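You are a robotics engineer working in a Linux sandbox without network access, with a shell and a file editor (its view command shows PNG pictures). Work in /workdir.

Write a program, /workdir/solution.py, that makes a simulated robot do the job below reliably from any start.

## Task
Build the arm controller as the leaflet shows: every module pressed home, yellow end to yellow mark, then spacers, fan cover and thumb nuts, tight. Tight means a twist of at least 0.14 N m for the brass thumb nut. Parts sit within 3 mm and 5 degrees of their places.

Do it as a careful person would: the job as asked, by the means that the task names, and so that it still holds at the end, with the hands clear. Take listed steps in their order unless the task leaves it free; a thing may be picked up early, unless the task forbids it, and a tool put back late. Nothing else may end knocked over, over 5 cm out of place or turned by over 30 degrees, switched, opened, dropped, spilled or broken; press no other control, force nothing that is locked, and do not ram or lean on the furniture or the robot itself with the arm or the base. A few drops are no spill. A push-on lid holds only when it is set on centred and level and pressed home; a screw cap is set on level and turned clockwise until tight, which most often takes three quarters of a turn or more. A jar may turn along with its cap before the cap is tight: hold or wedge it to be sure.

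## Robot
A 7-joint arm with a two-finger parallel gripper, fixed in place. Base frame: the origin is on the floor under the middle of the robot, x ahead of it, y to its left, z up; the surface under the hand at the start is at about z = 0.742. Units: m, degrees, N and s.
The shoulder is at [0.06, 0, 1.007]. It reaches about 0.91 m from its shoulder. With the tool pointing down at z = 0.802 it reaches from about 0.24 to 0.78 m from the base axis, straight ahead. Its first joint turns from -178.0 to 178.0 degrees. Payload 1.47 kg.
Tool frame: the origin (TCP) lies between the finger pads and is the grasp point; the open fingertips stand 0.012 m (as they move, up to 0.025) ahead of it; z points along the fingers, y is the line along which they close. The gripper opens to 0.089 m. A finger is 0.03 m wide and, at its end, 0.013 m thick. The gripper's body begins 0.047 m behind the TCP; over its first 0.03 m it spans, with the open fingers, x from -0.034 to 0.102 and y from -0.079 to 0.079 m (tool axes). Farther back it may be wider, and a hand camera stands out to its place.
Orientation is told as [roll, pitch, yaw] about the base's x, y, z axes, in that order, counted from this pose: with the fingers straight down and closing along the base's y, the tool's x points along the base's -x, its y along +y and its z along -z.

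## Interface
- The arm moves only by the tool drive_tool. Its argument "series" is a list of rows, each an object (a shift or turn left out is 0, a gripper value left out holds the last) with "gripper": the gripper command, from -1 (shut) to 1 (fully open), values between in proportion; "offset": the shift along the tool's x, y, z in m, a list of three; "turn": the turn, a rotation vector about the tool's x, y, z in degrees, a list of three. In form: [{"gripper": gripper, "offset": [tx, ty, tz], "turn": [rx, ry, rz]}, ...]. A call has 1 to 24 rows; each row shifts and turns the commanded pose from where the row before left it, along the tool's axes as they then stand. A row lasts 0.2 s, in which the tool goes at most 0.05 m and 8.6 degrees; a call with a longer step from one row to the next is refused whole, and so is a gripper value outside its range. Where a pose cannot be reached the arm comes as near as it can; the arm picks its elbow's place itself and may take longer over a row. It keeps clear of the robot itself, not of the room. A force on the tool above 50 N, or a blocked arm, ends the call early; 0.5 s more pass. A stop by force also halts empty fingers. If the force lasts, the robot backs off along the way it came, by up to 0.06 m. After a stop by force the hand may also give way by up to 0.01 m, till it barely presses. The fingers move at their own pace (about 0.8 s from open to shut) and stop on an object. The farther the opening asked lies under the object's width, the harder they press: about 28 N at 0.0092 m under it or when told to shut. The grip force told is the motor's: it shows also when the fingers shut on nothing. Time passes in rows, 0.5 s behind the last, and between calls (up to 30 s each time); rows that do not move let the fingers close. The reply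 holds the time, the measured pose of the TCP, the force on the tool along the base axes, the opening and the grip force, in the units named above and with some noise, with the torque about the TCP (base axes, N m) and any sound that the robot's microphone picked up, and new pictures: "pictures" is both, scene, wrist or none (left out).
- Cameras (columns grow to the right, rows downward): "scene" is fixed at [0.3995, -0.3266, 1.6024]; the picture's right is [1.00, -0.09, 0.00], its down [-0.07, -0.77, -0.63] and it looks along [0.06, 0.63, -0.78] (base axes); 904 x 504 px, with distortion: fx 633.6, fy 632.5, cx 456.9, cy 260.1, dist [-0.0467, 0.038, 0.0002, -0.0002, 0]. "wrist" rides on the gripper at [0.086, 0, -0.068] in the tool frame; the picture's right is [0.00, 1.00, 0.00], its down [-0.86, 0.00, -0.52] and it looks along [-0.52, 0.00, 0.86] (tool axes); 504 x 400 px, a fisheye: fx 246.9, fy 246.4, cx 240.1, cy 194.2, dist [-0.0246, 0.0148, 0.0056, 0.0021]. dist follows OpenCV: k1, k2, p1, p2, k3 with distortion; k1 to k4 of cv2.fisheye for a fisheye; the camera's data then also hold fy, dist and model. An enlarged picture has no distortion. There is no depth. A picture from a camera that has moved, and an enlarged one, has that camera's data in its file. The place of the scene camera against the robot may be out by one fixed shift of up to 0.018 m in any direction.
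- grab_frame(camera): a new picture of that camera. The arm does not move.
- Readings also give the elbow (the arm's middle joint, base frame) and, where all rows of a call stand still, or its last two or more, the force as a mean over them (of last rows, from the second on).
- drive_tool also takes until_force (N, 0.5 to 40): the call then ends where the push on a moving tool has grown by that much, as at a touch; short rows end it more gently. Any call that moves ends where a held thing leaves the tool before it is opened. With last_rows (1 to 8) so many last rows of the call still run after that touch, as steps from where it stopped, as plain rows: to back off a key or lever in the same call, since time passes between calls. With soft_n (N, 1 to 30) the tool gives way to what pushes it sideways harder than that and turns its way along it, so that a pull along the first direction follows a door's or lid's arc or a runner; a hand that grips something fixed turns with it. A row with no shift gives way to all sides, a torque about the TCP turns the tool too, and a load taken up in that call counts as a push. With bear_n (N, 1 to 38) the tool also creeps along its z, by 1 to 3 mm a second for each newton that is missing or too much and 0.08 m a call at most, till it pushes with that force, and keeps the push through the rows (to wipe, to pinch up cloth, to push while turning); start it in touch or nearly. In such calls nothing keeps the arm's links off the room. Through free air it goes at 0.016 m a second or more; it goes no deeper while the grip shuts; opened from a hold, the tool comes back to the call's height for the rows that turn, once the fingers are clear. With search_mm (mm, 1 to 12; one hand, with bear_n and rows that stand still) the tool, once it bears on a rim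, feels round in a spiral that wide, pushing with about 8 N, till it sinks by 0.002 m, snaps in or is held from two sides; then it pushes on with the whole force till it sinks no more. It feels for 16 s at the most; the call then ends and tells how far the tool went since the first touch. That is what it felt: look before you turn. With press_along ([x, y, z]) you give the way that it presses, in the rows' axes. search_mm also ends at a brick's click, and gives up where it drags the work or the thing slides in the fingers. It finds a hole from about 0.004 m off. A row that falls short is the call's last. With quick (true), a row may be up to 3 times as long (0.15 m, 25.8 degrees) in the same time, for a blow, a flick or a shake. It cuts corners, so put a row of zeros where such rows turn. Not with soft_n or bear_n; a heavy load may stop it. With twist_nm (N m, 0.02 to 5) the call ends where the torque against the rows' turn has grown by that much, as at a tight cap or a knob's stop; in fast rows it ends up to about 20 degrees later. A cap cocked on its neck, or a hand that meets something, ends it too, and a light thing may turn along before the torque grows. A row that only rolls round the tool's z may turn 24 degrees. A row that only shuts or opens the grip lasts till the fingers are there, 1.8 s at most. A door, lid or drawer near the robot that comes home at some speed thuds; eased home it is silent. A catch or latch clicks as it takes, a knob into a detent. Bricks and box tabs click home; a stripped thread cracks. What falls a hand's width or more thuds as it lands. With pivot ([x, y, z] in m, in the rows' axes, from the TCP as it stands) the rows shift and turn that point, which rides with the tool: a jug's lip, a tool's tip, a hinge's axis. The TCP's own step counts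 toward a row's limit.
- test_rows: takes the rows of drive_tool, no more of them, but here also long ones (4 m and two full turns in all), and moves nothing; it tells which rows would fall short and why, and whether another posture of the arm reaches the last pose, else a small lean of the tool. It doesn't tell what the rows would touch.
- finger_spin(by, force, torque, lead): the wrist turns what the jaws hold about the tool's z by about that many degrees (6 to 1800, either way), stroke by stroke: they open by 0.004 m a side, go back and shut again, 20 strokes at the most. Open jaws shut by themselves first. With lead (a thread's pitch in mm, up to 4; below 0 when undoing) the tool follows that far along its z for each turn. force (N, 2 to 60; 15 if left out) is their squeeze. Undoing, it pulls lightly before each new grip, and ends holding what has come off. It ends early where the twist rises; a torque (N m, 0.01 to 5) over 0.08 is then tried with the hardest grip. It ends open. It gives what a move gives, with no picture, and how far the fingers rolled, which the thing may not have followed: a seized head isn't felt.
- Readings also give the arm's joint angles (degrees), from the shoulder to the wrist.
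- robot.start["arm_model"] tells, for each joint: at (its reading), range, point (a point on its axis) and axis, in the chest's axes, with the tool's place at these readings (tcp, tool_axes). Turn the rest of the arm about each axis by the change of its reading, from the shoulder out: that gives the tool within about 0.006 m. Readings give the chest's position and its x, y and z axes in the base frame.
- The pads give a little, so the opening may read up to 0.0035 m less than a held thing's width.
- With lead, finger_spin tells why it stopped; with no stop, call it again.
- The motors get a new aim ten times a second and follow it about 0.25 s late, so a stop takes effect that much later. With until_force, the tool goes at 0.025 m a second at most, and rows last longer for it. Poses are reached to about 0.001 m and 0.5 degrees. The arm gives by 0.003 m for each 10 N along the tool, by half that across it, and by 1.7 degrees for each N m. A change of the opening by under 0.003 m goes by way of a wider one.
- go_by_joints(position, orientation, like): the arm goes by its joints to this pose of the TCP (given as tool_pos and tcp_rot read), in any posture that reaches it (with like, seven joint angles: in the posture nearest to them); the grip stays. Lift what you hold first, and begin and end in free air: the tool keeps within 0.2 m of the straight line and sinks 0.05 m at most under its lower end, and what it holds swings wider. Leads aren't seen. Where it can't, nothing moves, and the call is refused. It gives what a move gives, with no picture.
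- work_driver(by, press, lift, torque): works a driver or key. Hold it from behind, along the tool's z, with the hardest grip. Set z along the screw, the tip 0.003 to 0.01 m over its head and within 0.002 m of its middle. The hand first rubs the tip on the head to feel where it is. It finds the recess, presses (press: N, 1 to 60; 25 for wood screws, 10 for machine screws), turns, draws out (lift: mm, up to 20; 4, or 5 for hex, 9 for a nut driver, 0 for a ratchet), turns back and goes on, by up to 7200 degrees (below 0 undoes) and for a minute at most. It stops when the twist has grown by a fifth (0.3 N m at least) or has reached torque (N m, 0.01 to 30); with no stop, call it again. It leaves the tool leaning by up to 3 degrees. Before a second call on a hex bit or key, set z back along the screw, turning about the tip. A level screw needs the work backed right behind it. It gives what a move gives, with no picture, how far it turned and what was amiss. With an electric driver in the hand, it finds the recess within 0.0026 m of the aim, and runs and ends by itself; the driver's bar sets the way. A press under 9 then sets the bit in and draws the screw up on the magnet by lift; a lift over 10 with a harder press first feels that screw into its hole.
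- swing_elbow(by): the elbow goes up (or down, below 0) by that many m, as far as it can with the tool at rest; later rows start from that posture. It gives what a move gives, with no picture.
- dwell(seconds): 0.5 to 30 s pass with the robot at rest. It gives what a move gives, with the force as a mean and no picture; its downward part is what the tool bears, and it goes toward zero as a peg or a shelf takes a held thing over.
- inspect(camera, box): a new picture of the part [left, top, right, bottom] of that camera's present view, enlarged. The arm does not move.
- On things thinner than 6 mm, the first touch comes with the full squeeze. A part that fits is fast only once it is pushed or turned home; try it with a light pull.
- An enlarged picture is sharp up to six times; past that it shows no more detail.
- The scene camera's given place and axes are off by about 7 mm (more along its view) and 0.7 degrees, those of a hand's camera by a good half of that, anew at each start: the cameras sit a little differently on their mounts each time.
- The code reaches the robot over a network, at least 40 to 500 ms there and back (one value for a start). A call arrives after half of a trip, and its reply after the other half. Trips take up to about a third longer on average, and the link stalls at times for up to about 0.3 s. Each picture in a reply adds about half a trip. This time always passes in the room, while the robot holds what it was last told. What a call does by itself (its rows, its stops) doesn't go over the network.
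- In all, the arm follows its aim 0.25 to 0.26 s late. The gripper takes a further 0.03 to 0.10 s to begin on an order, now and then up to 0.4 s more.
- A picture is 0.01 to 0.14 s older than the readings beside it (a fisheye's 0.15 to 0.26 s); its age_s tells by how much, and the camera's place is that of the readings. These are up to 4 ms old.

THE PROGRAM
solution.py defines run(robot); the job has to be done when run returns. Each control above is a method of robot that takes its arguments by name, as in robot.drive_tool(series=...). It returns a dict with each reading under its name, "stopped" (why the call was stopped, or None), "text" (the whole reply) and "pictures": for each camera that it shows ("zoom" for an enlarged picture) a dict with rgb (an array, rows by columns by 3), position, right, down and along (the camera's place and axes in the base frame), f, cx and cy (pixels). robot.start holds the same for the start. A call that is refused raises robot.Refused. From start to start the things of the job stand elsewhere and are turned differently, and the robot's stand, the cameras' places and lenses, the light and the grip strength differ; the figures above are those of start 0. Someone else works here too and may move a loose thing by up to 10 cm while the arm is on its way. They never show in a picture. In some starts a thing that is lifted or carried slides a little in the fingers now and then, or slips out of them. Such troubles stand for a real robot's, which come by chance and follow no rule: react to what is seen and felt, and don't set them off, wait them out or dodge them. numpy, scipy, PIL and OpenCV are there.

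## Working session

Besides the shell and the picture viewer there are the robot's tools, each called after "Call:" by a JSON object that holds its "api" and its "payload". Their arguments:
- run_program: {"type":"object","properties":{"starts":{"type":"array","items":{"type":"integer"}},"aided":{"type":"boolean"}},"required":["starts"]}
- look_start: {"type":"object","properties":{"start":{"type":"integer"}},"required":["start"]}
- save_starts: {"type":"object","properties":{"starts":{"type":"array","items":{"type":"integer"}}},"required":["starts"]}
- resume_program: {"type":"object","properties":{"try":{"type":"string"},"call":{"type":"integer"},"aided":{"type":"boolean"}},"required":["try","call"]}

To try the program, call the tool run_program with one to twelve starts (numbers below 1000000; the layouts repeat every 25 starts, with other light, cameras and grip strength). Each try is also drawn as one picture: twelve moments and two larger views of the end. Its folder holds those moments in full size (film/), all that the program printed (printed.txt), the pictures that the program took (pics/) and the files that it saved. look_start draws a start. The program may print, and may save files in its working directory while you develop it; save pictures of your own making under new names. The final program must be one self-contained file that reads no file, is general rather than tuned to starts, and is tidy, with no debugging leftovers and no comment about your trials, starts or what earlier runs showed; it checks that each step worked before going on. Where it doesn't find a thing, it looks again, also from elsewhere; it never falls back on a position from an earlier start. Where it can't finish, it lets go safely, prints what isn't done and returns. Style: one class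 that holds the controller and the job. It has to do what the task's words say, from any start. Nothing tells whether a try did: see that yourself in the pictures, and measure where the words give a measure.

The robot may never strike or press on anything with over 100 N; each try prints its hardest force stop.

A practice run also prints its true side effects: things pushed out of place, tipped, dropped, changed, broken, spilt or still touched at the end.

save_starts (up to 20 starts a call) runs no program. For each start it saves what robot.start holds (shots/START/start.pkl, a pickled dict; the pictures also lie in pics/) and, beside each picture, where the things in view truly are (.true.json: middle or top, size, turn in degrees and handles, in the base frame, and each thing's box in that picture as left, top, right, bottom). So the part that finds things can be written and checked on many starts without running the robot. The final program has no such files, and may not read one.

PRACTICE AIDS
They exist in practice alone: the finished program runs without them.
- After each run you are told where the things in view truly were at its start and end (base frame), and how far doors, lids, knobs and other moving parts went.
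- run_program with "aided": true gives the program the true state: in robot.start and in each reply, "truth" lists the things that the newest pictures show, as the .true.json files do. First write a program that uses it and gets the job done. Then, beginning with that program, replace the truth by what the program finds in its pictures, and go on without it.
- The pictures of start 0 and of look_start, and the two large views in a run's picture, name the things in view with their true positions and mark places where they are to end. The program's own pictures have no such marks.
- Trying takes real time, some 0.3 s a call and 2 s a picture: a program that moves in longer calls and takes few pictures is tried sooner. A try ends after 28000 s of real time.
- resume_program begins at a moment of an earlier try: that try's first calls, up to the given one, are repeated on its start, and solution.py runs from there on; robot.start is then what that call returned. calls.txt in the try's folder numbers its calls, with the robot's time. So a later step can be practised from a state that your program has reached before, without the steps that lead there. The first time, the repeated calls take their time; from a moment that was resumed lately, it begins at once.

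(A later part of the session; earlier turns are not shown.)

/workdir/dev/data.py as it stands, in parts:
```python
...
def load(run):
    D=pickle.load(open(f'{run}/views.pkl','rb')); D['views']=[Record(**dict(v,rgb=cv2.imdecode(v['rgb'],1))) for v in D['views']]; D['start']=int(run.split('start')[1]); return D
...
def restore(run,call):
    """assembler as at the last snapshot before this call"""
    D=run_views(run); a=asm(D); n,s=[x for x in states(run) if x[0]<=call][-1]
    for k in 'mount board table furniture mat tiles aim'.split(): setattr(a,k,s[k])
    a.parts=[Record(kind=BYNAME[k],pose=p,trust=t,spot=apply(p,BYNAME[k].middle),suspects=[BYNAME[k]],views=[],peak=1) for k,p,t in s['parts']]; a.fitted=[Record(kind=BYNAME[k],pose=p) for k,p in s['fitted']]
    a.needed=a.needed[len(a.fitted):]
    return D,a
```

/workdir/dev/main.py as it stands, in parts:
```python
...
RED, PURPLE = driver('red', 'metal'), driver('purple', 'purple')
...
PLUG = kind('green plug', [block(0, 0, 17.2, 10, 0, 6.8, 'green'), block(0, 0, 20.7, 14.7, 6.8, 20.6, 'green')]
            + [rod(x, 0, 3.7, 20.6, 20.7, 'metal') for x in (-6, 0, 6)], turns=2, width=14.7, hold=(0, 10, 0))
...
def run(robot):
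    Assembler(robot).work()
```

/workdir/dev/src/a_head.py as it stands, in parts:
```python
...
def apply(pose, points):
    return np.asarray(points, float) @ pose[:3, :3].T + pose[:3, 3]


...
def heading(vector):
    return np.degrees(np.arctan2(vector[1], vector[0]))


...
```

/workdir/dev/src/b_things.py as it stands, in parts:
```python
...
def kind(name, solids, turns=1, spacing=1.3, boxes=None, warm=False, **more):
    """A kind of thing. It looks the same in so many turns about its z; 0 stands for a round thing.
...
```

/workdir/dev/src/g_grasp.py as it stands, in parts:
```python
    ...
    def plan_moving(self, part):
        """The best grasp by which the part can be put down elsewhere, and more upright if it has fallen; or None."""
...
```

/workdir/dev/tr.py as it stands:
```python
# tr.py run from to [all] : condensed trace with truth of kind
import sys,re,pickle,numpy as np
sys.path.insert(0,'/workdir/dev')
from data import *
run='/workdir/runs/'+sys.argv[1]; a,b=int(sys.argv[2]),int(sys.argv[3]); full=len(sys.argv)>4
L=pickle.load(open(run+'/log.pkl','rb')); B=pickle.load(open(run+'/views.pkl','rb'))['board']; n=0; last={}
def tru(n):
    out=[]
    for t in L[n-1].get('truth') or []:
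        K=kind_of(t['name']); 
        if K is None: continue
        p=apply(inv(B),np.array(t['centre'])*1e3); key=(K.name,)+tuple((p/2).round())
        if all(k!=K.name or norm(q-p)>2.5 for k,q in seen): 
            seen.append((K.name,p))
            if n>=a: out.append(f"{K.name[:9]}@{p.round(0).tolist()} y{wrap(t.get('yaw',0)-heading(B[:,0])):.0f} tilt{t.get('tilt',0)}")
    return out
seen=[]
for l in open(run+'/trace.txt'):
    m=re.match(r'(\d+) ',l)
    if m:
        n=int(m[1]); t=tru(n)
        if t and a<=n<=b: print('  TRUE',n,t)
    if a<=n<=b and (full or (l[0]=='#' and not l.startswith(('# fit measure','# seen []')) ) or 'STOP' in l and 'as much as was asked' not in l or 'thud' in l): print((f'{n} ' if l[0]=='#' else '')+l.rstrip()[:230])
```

```bash
cd /workdir; t(){ echo "--- $*"; python3 dev/tr.py "$@" | grep -v "# seen\|# support\|# fit pick\|=====" | cut -c1-220; }; t 017_start112 286 340; t 017_start112 386 512; t 017_start112 569 771; t 017_start101 82 184; t 017_start101 396 565
```

```text
--- 017_start112 286 340
286 # RESULT 3 red driver None True []
  TRUE 297 ['teal powe@[218.0, -65.0, 64.0] y-3 tilt0']
  TRUE 298 ['teal powe@[151.0, 46.0, 11.0] y65 tilt76']
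  TRUE 299 ['teal powe@[211.0, 59.0, -1.0] y31 tilt0']
300 # !!!!! the teal power module has slipped
301 drive series=1 until_force=20 t602.6 [515.4, 282.2, 833.2] [0.0, 0.1, -135.0] gap 0.0 STOP stopped in row 1: the held thing left the tool
318 # studied teal powe@[211.0, 58.0] y31 t1.22 q0.92 z0.1 ['teal']
  TRUE 327 ['teal powe@[212.0, 58.0, 61.0] y31 tilt0']
  TRUE 328 ['teal powe@[56.0, -0.0, 63.0] y0 tilt0']
  TRUE 331 ['teal powe@[56.0, -0.0, 20.0] y0 tilt0']
  TRUE 332 ['teal powe@[56.0, -4.0, 20.0] y0 tilt0']
337 # miss [-0.41, 0.68, 8.99]
  TRUE 338 ['teal powe@[55.0, -3.0, 12.0] y0 tilt0']
338 # sunk [-0.01, -0.12, 0.69] True
340 # RESULT 4 teal power module None True ['the teal power module has slipped']
--- 017_start112 386 512
386 # RESULT 6 blue processor None True []
389 # moving orange re@[144.0, 137.0] y-163 m0.98 t1.43 ([0.0, 0.0, 0.0, 0.0, 3.0, 0.0, 0.0], 'room', 9, 'w', 19, 'fall', np.float64(0.0), 'lean', 0)
  TRUE 400 ['orange re@[145.0, 138.0, 63.0] y17 tilt0']
  TRUE 401 ['orange re@[173.0, -19.0, 65.0] y153 tilt0']
  TRUE 402 ['orange re@[173.0, -18.0, 25.0] y153 tilt0']
  TRUE 403 ['orange re@[174.0, -19.0, 0.0] y153 tilt0']
415 # studied orange re@[173.0, -18.0] y-27 t1.24 q0.94 z-0.7 ['oran']
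423 # INJECT board [93.0, -24.0, 90.0]
  TRUE 424 ['orange re@[145.0, -40.0, -3.0] y-135 tilt90']
425 # !!!!! a move ended early: injected: the held thing left the tool
439 # studied orange re@[145.0, -40.0] y45 up0.03 t1.21 q0.94 z-0.7 ['oran']
439 # moving orange re@[145.0, -40.0] y45 up0.03 t1.21 ([-19.0, 89.0, 3.0, 0.0, 3.0, 8.0, 0.0], 'room', 5, 'w', 19, 'fall', np.float64(0.0), 'lean', 0)
  TRUE 448 ['orange re@[157.0, -53.0, 62.0] y-133 tilt89']
  TRUE 449 ['orange re@[150.0, -50.0, 55.0] y0 tilt45']
  TRUE 450 ['orange re@[199.0, -43.0, 64.0] y14 tilt1']
  TRUE 451 ['orange re@[199.0, -44.0, 22.0] y14 tilt1']
  TRUE 452 ['orange re@[198.0, -43.0, 0.0] y14 tilt1']
465 # studied orange re@[198.0, -44.0] y-165 t1.25 q0.95 z-0.3 ['oran']
  TRUE 474 ['orange re@[138.0, -36.0, 0.0] y10 tilt0']
474 drive series=6 t948.8 [460.2, 281.0, 841.3] [-0.2, 0.3, 135.3] gap 0.0 STOP stopped in row 6: the held thing left the tool
474 # !!!!! a move ended early: stopped in row 6: the held thing left the tool; the commanded pose is now the measured one
489 # studied orange re@[138.0, -36.0] y-170 t1.19 q0.93 z-0.2 ['oran']
  TRUE 499 ['orange re@[139.0, -38.0, 64.0] y11 tilt0']
  TRUE 500 ['orange re@[19.0, -43.0, 66.0] y0 tilt0']
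  TRUE 503 ['orange re@[20.0, -41.0, 21.0] y0 tilt0']
  TRUE 504 ['orange re@[17.0, -43.0, 22.0] y0 tilt0']
509 # miss [0.27, 0.13, 9.43]
  TRUE 510 ['orange re@[18.0, -43.0, 13.0] y0 tilt0']
510 # sunk [0.2, -0.12, -0.17] True
512 # RESULT 7 orange relay board True ['a move ended early: injected: the held t', 'a move ended early: stopped in row 6: th']
--- 017_start112 569 771
569 # RESULT 8 orange relay None True []
572 # moving green plu@[5.0, 145.0] y100 m0.70 t1.17 ([14.0, 0.0, 0.0, 0.0, 3.0, 0.0, 0.0], 'room', 9, 'w', 15, 'fall', np.float64(0.0), 'lean', 0)
  TRUE 582 ['green plu@[5.0, 133.0, 63.0] y-80 tilt0']
  TRUE 583 ['green plu@[117.0, -122.0, 12.0] y65 tilt164']
  TRUE 584 ['green plu@[122.0, -117.0, -1.0] y-105 tilt90']
584 drive series=2 t1170.0 [584.5, 182.9, 836.4] [0.0, 13.8, -162.3] gap 0.0 STOP stopped in row 1: the held thing left the tool
584 # !!!!! a move ended early: stopped in row 1: the held thing left the tool; the commanded pose is now the measured one
598 # studied green plu@[122.0, -118.0] y2 up-0.01 t1.22 q0.93 z-0.2 ['gree']
598 # moving green plu@[122.0, -118.0] y2 up-0.01 t1.22 ([58.0, -91.0, 0.0, 0.0, 3.0, 0.0, 0.0], 'room', 8, 'w', 15, 'fall', np.float64(0.0), 'lean', 0)
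  TRUE 608 ['green plu@[114.0, -140.0, 65.0] y-133 tilt90']
  TRUE 609 ['green plu@[174.0, -32.0, 61.0] y-73 tilt1']
  TRUE 610 ['green plu@[176.0, -32.0, 24.0] y-73 tilt1']
  TRUE 611 ['green plu@[175.0, -31.0, 0.0] y-73 tilt1']
623 # studied green plu@[175.0, -32.0] y107 t1.21 q0.91 z0.2 ['gree']
  TRUE 631 ['green plu@[176.0, -32.0, 66.0] y-73 tilt0']
  TRUE 632 ['green plu@[127.0, -27.0, -1.0] y-57 tilt0']
632 drive series=12 t1277.3 [490.3, 277.4, 843.1] [0.2, 0.0, -75.8] gap 0.3 STOP stopped in row 9: the held thing left the tool
632 # !!!!! a move ended early: stopped in row 9: the held thing left the tool; the commanded pose is now the measured one
646 # studied green plu@[127.0, -27.0] y123 t1.24 q0.94 z0.5 ['gree']
646 # moving green plu@[127.0, -27.0] y123 t1.24 ([17.0, 0.0, 0.0, 0.0, 6.0, -8.0, 0.0], 'room', 8, 'w', 21, 'fall', np.float64(0.0), 'lean', 0)
  TRUE 658 ['green plu@[141.0, -21.0, 64.0] y-57 tilt0']
  TRUE 659 ['green plu@[175.0, -19.0, 64.0] y153 tilt0']
  TRUE 660 ['green plu@[174.0, -19.0, 25.0] y153 tilt0']
  TRUE 661 ['green plu@[176.0, -19.0, -1.0] y153 tilt0']
673 # studied green plu@[176.0, -20.0] y153 t1.22 q0.92 z0.3 ['gree']
  TRUE 682 ['green plu@[-52.0, -43.0, 62.0] y-180 tilt0']
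684 # SLID 3.4
  TRUE 685 ['green plu@[-50.0, -42.0, 21.0] y-180 tilt0']
  TRUE 686 ['green plu@[-53.0, -43.0, 22.0] y-180 tilt0']
691 # miss [-0.03, -0.68, 9.77]
  TRUE 692 ['green plu@[-52.0, -43.0, 12.0] y-180 tilt0']
692 # sunk [0.27, 0.02, -0.53] True
694 # RESULT 9 green plug None True ['a move ended early: stopped in row 1: th', 'a move ended early: stopped in row 9: th']
703 # studied green plu@[284.0, 258.0] y-164 t1.23 q0.93 z0.6 ['gree']
703 # moving green plu@[284.0, 258.0] y-164 t1.23 None
703 # !!!!! there is no way to grasp the green plug
713 # studied green plu@[284.0, 259.0] y-165 t1.25 q0.95 z0.5 ['gree']
713 # moving green plu@[284.0, 259.0] y-165 t1.25 None
713 # !!!!! there is no way to grasp the green plug
723 # studied green plu@[284.0, 259.0] y-165 t1.21 q0.91 z0.8 ['gree']
723 # moving green plu@[284.0, 259.0] y-165 t1.21 ([72.0, 0.0, 0.0, 0.0, 14.0, 0.0, 0.0], 'room', 2, 'w', 21, 'fall', np.float64(0.0), 'lean', 0)
  TRUE 733 ['green plu@[295.0, 213.0, 66.0] y-164 tilt0']
  TRUE 734 ['green plu@[197.0, -33.0, 65.0] y-164 tilt0']
  TRUE 735 ['green plu@[197.0, -31.0, 25.0] y-164 tilt0']
  TRUE 736 ['green plu@[196.0, -31.0, 0.0] y-164 tilt0']
749 # studied green plu@[197.0, -31.0] y-164 t1.25 q0.95 z0.3 ['gree']
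  TRUE 759 ['green plu@[-18.0, -45.0, 65.0] y-180 tilt0']
  TRUE 762 ['green plu@[-17.0, -47.0, 21.0] y-180 tilt0']
  TRUE 763 ['green plu@[-18.0, -42.0, 20.0] y-180 tilt0']
768 # miss [-0.32, 0.61, 9.01]
  TRUE 769 ['green plu@[-18.0, -43.0, 12.0] y-180 tilt0']
769 # sunk [0.08, 0.11, -0.19] True
771 # RESULT 10 green plug None True ['there is no way to grasp the green plug', 'there is no way to grasp the green plug']
--- 017_start101 82 184
82 # INJECT hover [-15.0, 36.0, 48.0]
  TRUE 83 ['purple dr@[-24.0, 17.0, 11.0] y37 tilt114']
  TRUE 84 ['purple dr@[-24.0, 20.0, 16.0] y43 tilt92']
85 # !!!!! the purple driver has slipped
160 # studied purple dr@[304.0, 101.0] y178 t1.17 q0.94 z1.8 ['purp']
  TRUE 168 ['purple dr@[304.0, 101.0, 65.0] y179 tilt0']
  TRUE 169 ['purple dr@[61.0, 84.0, 69.0] y-49 tilt1']
  TRUE 173 ['purple dr@[-19.0, 36.0, 22.0] y0 tilt1', 'purple dr@[-26.0, 17.0, 13.0] y44 tilt103']
  TRUE 174 ['purple dr@[-27.0, 16.0, 10.0] y38 tilt112']
  TRUE 175 ['purple dr@[-16.0, 36.0, 23.0] y0 tilt1']
180 # miss [0.71, -0.6, 12.11]
  TRUE 181 ['purple dr@[-16.0, 36.0, 20.0] y0 tilt1']
  TRUE 182 ['purple dr@[-17.0, 36.0, 14.0] y0 tilt0', 'purple dr@[-29.0, 13.0, 7.0] y42 tilt97']
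182 drive series=3 bear_n=20 search_mm=3 t267.1 [458.5, 325.0, 793.4] [-0.5, -0.3, -44.6] gap 10.1 STOP stopped in row 3: it sank and bears again, or is held from two sides ['mean force: [-0.36, 0.53, 8.66]', 'the tool w
182 # sunk [-0.69, 0.23, 1.8] True
184 # RESULT 1 purple driver hover True ['the purple driver has slipped']
--- 017_start101 396 565
396 # RESULT 4 teal power module board True ['a move ended early: injected: the held t']
  TRUE 407 ['black rad@[211.0, 49.0, 60.0] y63 tilt0']
407 # INJECT board [100.0, 37.0, 84.0]
  TRUE 408 ['black rad@[176.0, 34.0, -4.0] y169 tilt180']
409 # !!!!! a move ended early: injected: the held thing left the tool
423 # studied black rad@[176.0, 33.0] y-12 up-1.00 t1.28 q0.98 z0.3 ['blac', 'blue', 'gree', 'spac']
423 # moving black rad@[176.0, 33.0] y-12 up-1.00 t1.28 ([67.0, -104.0, 0.0, 0.0, 2.0, -0.0, 0.0], 'room', 2, 'w', 19, 'fall', np.float64(0.2), 'lean', 71)
  TRUE 432 ['black rad@[208.0, 25.0, 60.0] y168 tilt180']
  TRUE 433 ['black rad@[210.0, 10.0, 68.0] y134 tilt75']
  TRUE 434 ['black rad@[213.0, 5.0, 68.0] y149 tilt76']
  TRUE 435 ['black rad@[213.0, 5.0, 28.0] y149 tilt76']
  TRUE 436 ['black rad@[211.0, 4.0, 3.0] y149 tilt76']
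  TRUE 437 ['black rad@[225.0, -4.0, -4.0] y147 tilt0']
448 # studied black rad@[224.0, -4.0] y147 t1.22 q0.92 z0.3 ['blac', 'blue', 'gree', 'spac']
448 # moving black rad@[224.0, -4.0] y147 t1.22 ([0.0, 0.0, 0.0, 0.0, 2.0, 0.0, 0.0], 'room', 8, 'w', 19, 'fall', np.float64(0.0), 'lean', 0)
  TRUE 458 ['black rad@[224.0, -3.0, 61.0] y147 tilt0']
  TRUE 459 ['black rad@[225.0, -7.0, 60.0] y57 tilt0']
  TRUE 460 ['black rad@[225.0, -7.0, 22.0] y57 tilt0']
  TRUE 461 ['black rad@[225.0, -7.0, -4.0] y57 tilt0']
474 # studied black rad@[225.0, -7.0] y57 t1.23 q0.93 z-1.0 ['blac', 'blue', 'gree', 'spac']
  TRUE 484 ['black rad@[2.0, -2.0, 63.0] y0 tilt0']
  TRUE 487 ['black rad@[3.0, -3.0, 20.0] y0 tilt0']
487 # miss [-0.05, 0.01, 9.65]
  TRUE 488 ['black rad@[3.0, -3.0, 16.0] y0 tilt0']
  TRUE 489 ['black rad@[3.0, -3.0, 13.0] y0 tilt7']
489 drive series=3 bear_n=20 search_mm=3 t841.8 [442.8, 280.6, 785.3] [-4.2, 5.9, -135.4] gap 28.9 F[0.1, -0.8, 2.9] STOP stopped in row 3: it sank and bears again, or is held from two sides ['mean force: [0.24, -0.03, 8
489 # sunk [-0.33, -0.07, 3.31] False
490 drive series=3 bear_n=25 search_mm=3 t850.4 [443.0, 279.5, 784.0] [-5.7, 8.0, -135.3] gap 28.9 F[-1.1, -1.1, 2.6] STOP stopped in row 3: it sank and bears again, or is held from two sides ['mean force: [-1.46, -1.55,
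490 # !!!!! the black radio module does not hold
  TRUE 491 ['black rad@[4.0, -3.0, 110.0] y0 tilt10']
  TRUE 492 ['black rad@[175.0, -5.0, 61.0] y-29 tilt0']
  TRUE 493 ['black rad@[176.0, -5.0, 21.0] y-29 tilt0']
  TRUE 494 ['black rad@[176.0, -7.0, -4.0] y-29 tilt0']
507 # studied black rad@[176.0, -7.0] y-29 t1.28 q0.98 z-0.0 ['blac', 'blue', 'gree', 'spac']
  TRUE 517 ['black rad@[176.0, -8.0, 63.0] y-29 tilt0']
  TRUE 518 ['black rad@[3.0, -6.0, 61.0] y0 tilt0']
522 # miss [-0.32, -0.22, 7.95]
  TRUE 524 ['purple dr@[-31.0, 15.0, 8.0] y37 tilt104']
524 # sunk [-0.62, 0.18, 6.14] False
524 # !!!!! the black radio module does not go home
  TRUE 525 ['black rad@[1.0, -8.0, 103.0] y-1 tilt1']
  TRUE 526 ['black rad@[175.0, -10.0, 57.0] y-28 tilt1']
  TRUE 527 ['black rad@[175.0, -11.0, 17.0] y-28 tilt1']
  TRUE 528 ['black rad@[176.0, -12.0, -4.0] y-28 tilt1']
541 # studied black rad@[176.0, -12.0] y-28 t1.29 q0.99 z0.5 ['blac', 'blue', 'gree', 'spac']
  TRUE 551 ['black rad@[174.0, -13.0, 60.0] y-28 tilt0']
561 # miss [0.11, 0.31, 8.48]
  TRUE 563 ['purple dr@[-31.0, 15.0, 12.0] y37 tilt160', 'black rad@[3.0, -3.0, 10.0] y1 tilt2']
563 drive series=3 bear_n=20 search_mm=3 t1021.2 [444.2, 283.3, 782.9] [-1.6, 2.5, -134.1] gap 28.9 STOP stopped in row 3: it sank and bears again, or is held from two sides ['mean force: [0.05, 0.0, 8.57]', 'the tool we
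563 # sunk [0.4, 0.29, 0.11] True
  TRUE 565 ['purple dr@[-29.0, 12.0, 11.0] y38 tilt180']
565 # RESULT 5 black radio module board True ['a move ended early: injected: the held t', 'the black radio module does not hold', 'the black radio module does not go home']
```

```bash
cd /workdir; cat tmp/p1.py; grep -h "moving.*None" runs/01[357]*/trace.txt | sort | uniq -c; cat > tmp/g1.py <<'X'
import os; os.environ['OMP_NUM_THREADS']=os.environ['OPENBLAS_NUM_THREADS']='1'
import sys; sys.path.insert(0,'/workdir/dev')
from data import *
import data,time
data.run_views=lambda run:dict(pickle.load(open(f'/workdir/runs/{run}/views.pkl','rb')),start=int(run.split('start')[1]))
CASES=[('017_start105',90,RED,(-25,139)),('017_start104',275,PURPLE,(-22,101)),('017_start112',714,PLUG,(284,258)),('017_start105',740,PLUG,(-14,-23)),('017_start101',1075,PLUG,(290,250))]
def case(run,call,K,uv):
    D,a=restore(run,call); P=apply(a.board,(*uv,0)); part=min([p for p in a.parts if p.kind is K],key=lambda p:norm(p.spot-P)); return a,part
if __name__=='__main__':
  for c in CASES:
    a,part=case(*c); print(c[0],apply(inv(a.board),part.spot),'base',part.spot,'up',part.pose[2,2],'mat',a.mat.ravel(),'bearing',heading(part.spot-a.shoulder)-heading(a.board[:,0]))
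    print('  near',[(p.kind.name,apply(inv(a.board),p.spot)[:2].round().tolist(),round(p.trust,2)) for p in a.parts if norm(p.spot-part.spot)<80 and p is not part])
    t=time.time(); r=a.plan_moving(part); print('  ',r and (r.stance,r.room),time.time()-t)
X
python3 tmp/g1.py
```

```text
import os; os.environ['OMP_NUM_THREADS']=os.environ['OPENBLAS_NUM_THREADS']='1'
import sys; sys.path.insert(0,'/workdir/dev')
from data import *
import time
D=run_views('013_start0'); a=asm(D); a.mount=D['mount']; a.board=D['board']; a.table=a.board[2,3]-11; a.furniture=D['furniture']; a.mat=D['mat']
rng=np.random.default_rng(int(sys.argv[1]))
for K in [RED,POWER,RADIO,PROCESSOR,RELAY,PLUG,SPACER,NUT][int(sys.argv[1])%2::2]:
  for rest in rests(K)[1:]:
    P=apply(a.board,(rng.choice([-1,1])*rng.uniform(160,280),rng.uniform(-120,100),-11))
    part=Record(kind=K,pose=shift(*P)@turn(Z,rng.uniform(0,360))@rest,trust=1); a.parts=[part]; t=time.time()
    p=a.plan_moving(part)
    print(K.name[:8],'lean%.0f'%np.degrees(np.arccos(rest[2,2].clip(-1,1))),'xz%.1f'%rest[2,0],'r%.0f'%norm(P[:2]),p and (p.stance.round(0).tolist(),'room%.1f w%.1f fall%.1f lean%.0f cost%.0f'%(p.room,p.width,p.fall,p.lean,p.cost)),'%.1fs'%(time.time()-t),flush=True)
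      1 # moving green plu@[-15.0, -23.0] y-17 up-0.24 t0.92 None
      1 # moving green plu@[-15.0, -23.0] y-17 up-0.32 t0.95 None
      1 # moving green plu@[-15.0, -23.0] y-18 up-0.24 t0.96 None
      1 # moving green plu@[176.0, -101.0] y144 up0.05 m0.77 t0.88 None
      1 # moving green plu@[177.0, -51.0] y6 up0.02 m0.88 t1.22 None
      1 # moving green plu@[177.0, -51.0] y8 up0.02 m0.82 t1.12 None
      2 # moving green plu@[262.0, 305.0] y123 t1.13 None
      2 # moving green plu@[262.0, 305.0] y123 t1.14 None
      2 # moving green plu@[262.0, 305.0] y123 t1.16 None
      2 # moving green plu@[262.0, 305.0] y123 t1.20 None
      1 # moving green plu@[262.0, 305.0] y123 t1.21 None
      1 # moving green plu@[272.0, -127.0] y89 up0.01 m0.78 t1.17 None
      1 # moving green plu@[272.0, -128.0] y-9 up0.01 m0.79 t1.20 None
      1 # moving green plu@[273.0, -126.0] y114 up0.01 m0.77 t1.15 None
      1 # moving green plu@[273.0, -127.0] y-118 up-0.05 m0.81 t1.12 None
      1 # moving green plu@[273.0, -127.0] y-2 up0.02 m0.83 t1.22 None
      1 # moving green plu@[273.0, -127.0] y113 up0.02 m0.79 t1.05 None
      1 # moving green plu@[273.0, -40.0] y110 up0.02 m0.76 t0.87 None
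      1 # moving green plu@[274.0, -79.0] y145 up-0.00 m0.72 t1.05 None
      1 # moving green plu@[275.0, -78.0] y-7 up0.02 m0.74 t1.11 None
      2 # moving green plu@[278.0, 281.0] y173 t1.26 None
      3 # moving green plu@[278.0, 281.0] y174 t1.25 None
      1 # moving green plu@[284.0, 258.0] y-164 t1.23 None
      1 # moving green plu@[284.0, 259.0] y-165 t1.25 None
      2 # moving purple dr@[-22.0, 101.0] y13 up-0.21 t1.15 None
      1 # moving purple dr@[189.0, 20.0] y172 up-0.04 m0.60 t0.82 None
      1 # moving purple dr@[190.0, 20.0] y-166 up-0.05 m0.65 t0.88 None
      1 # moving purple dr@[190.0, 20.0] y-86 up-0.05 m0.62 t0.89 None
      1 # moving purple dr@[190.0, 20.0] y141 up-0.04 m0.69 t0.94 None
      1 # moving purple dr@[191.0, 18.0] y121 up-0.03 m0.69 t0.84 None
      1 # moving purple dr@[191.0, 19.0] y122 up-0.02 m0.73 t0.91 None
      1 # moving red drive@[-25.0, 139.0] y-8 up-0.20 t1.22 None
      1 # moving red drive@[-25.0, 139.0] y-8 up-0.22 t1.27 None
      1 # moving red drive@[-25.0, 139.0] y-9 up-0.18 t1.24 None
      1 # moving red drive@[-25.0, 139.0] y-9 up-0.19 t1.24 None
      1 # moving red drive@[-25.0, 139.0] y-9 up-0.19 t1.25 None
      1 # moving red drive@[-25.0, 139.0] y-9 up-0.20 t1.26 None
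      1 # moving red drive@[-25.0, 139.0] y-9 up-0.21 t1.26 None
      1 # moving red drive@[-25.0, 139.0] y-9 up-0.22 t1.25 None
      1 # moving red drive@[-25.0, 139.0] y-9 up-0.22 t1.27 None
017_start105 [-25.05 139.05  -3.64] base [489.1  369.37 749.38] up -0.18648436782335548 mat [-330.   -162.    330.    376.33] bearing 85.63589893553348
  near [('spacer', [-41.0, 124.0], np.float32(1.31)), ('thumb nut', [3.0, 136.0], np.float32(1.38))]
   None 23.630147218704224
017_start104 [-21.67 100.69  -3.45] base [499.45 375.24 750.11] up -0.20867455973615726 mat [-330.   -162.    330.    359.61] bearing 85.31170124280872
  near [('spacer', [-45.0, 102.0], np.float32(1.16)), ('black radio module', [-69.0, 58.0], np.float64(0.08)), ('black radio module', [-34.0, 60.0], np.float64(0.17)), ('black radio module', [9.0, 57.0], np.float64(0.0))]
   None 20.85832142829895
017_start112 [283.86 258.57  -0.15] base [862.87 306.01 752.53] up 0.9999999999999999 mat [-332.   -162.    330.    372.74] bearing 65.86943366128307
  near [('spacer', [341.0, 246.0], np.float32(0.0))]
   None 13.418102979660034
017_start105 [-15.   -22.69  10.33] base [382.01 247.74 763.35] up -0.3160058717672264 mat [-330.   -162.    330.    376.33] bearing 82.48477783822092
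  near [('green plug', [-87.0, -13.0], np.float64(0.0)), ('spacer', [-38.0, -54.0], np.float64(0.27)), ('spacer', [57.0, -5.0], np.float64(0.0))]
   None 26.419079303741455
017_start101 [277.76 280.88  -0.03] base [839.01 290.71 752.92] up 0.9999999999999999 mat [-330.   -162.    330.    363.57] bearing 65.47110790663334
  near []
   None 14.408580303192139
```

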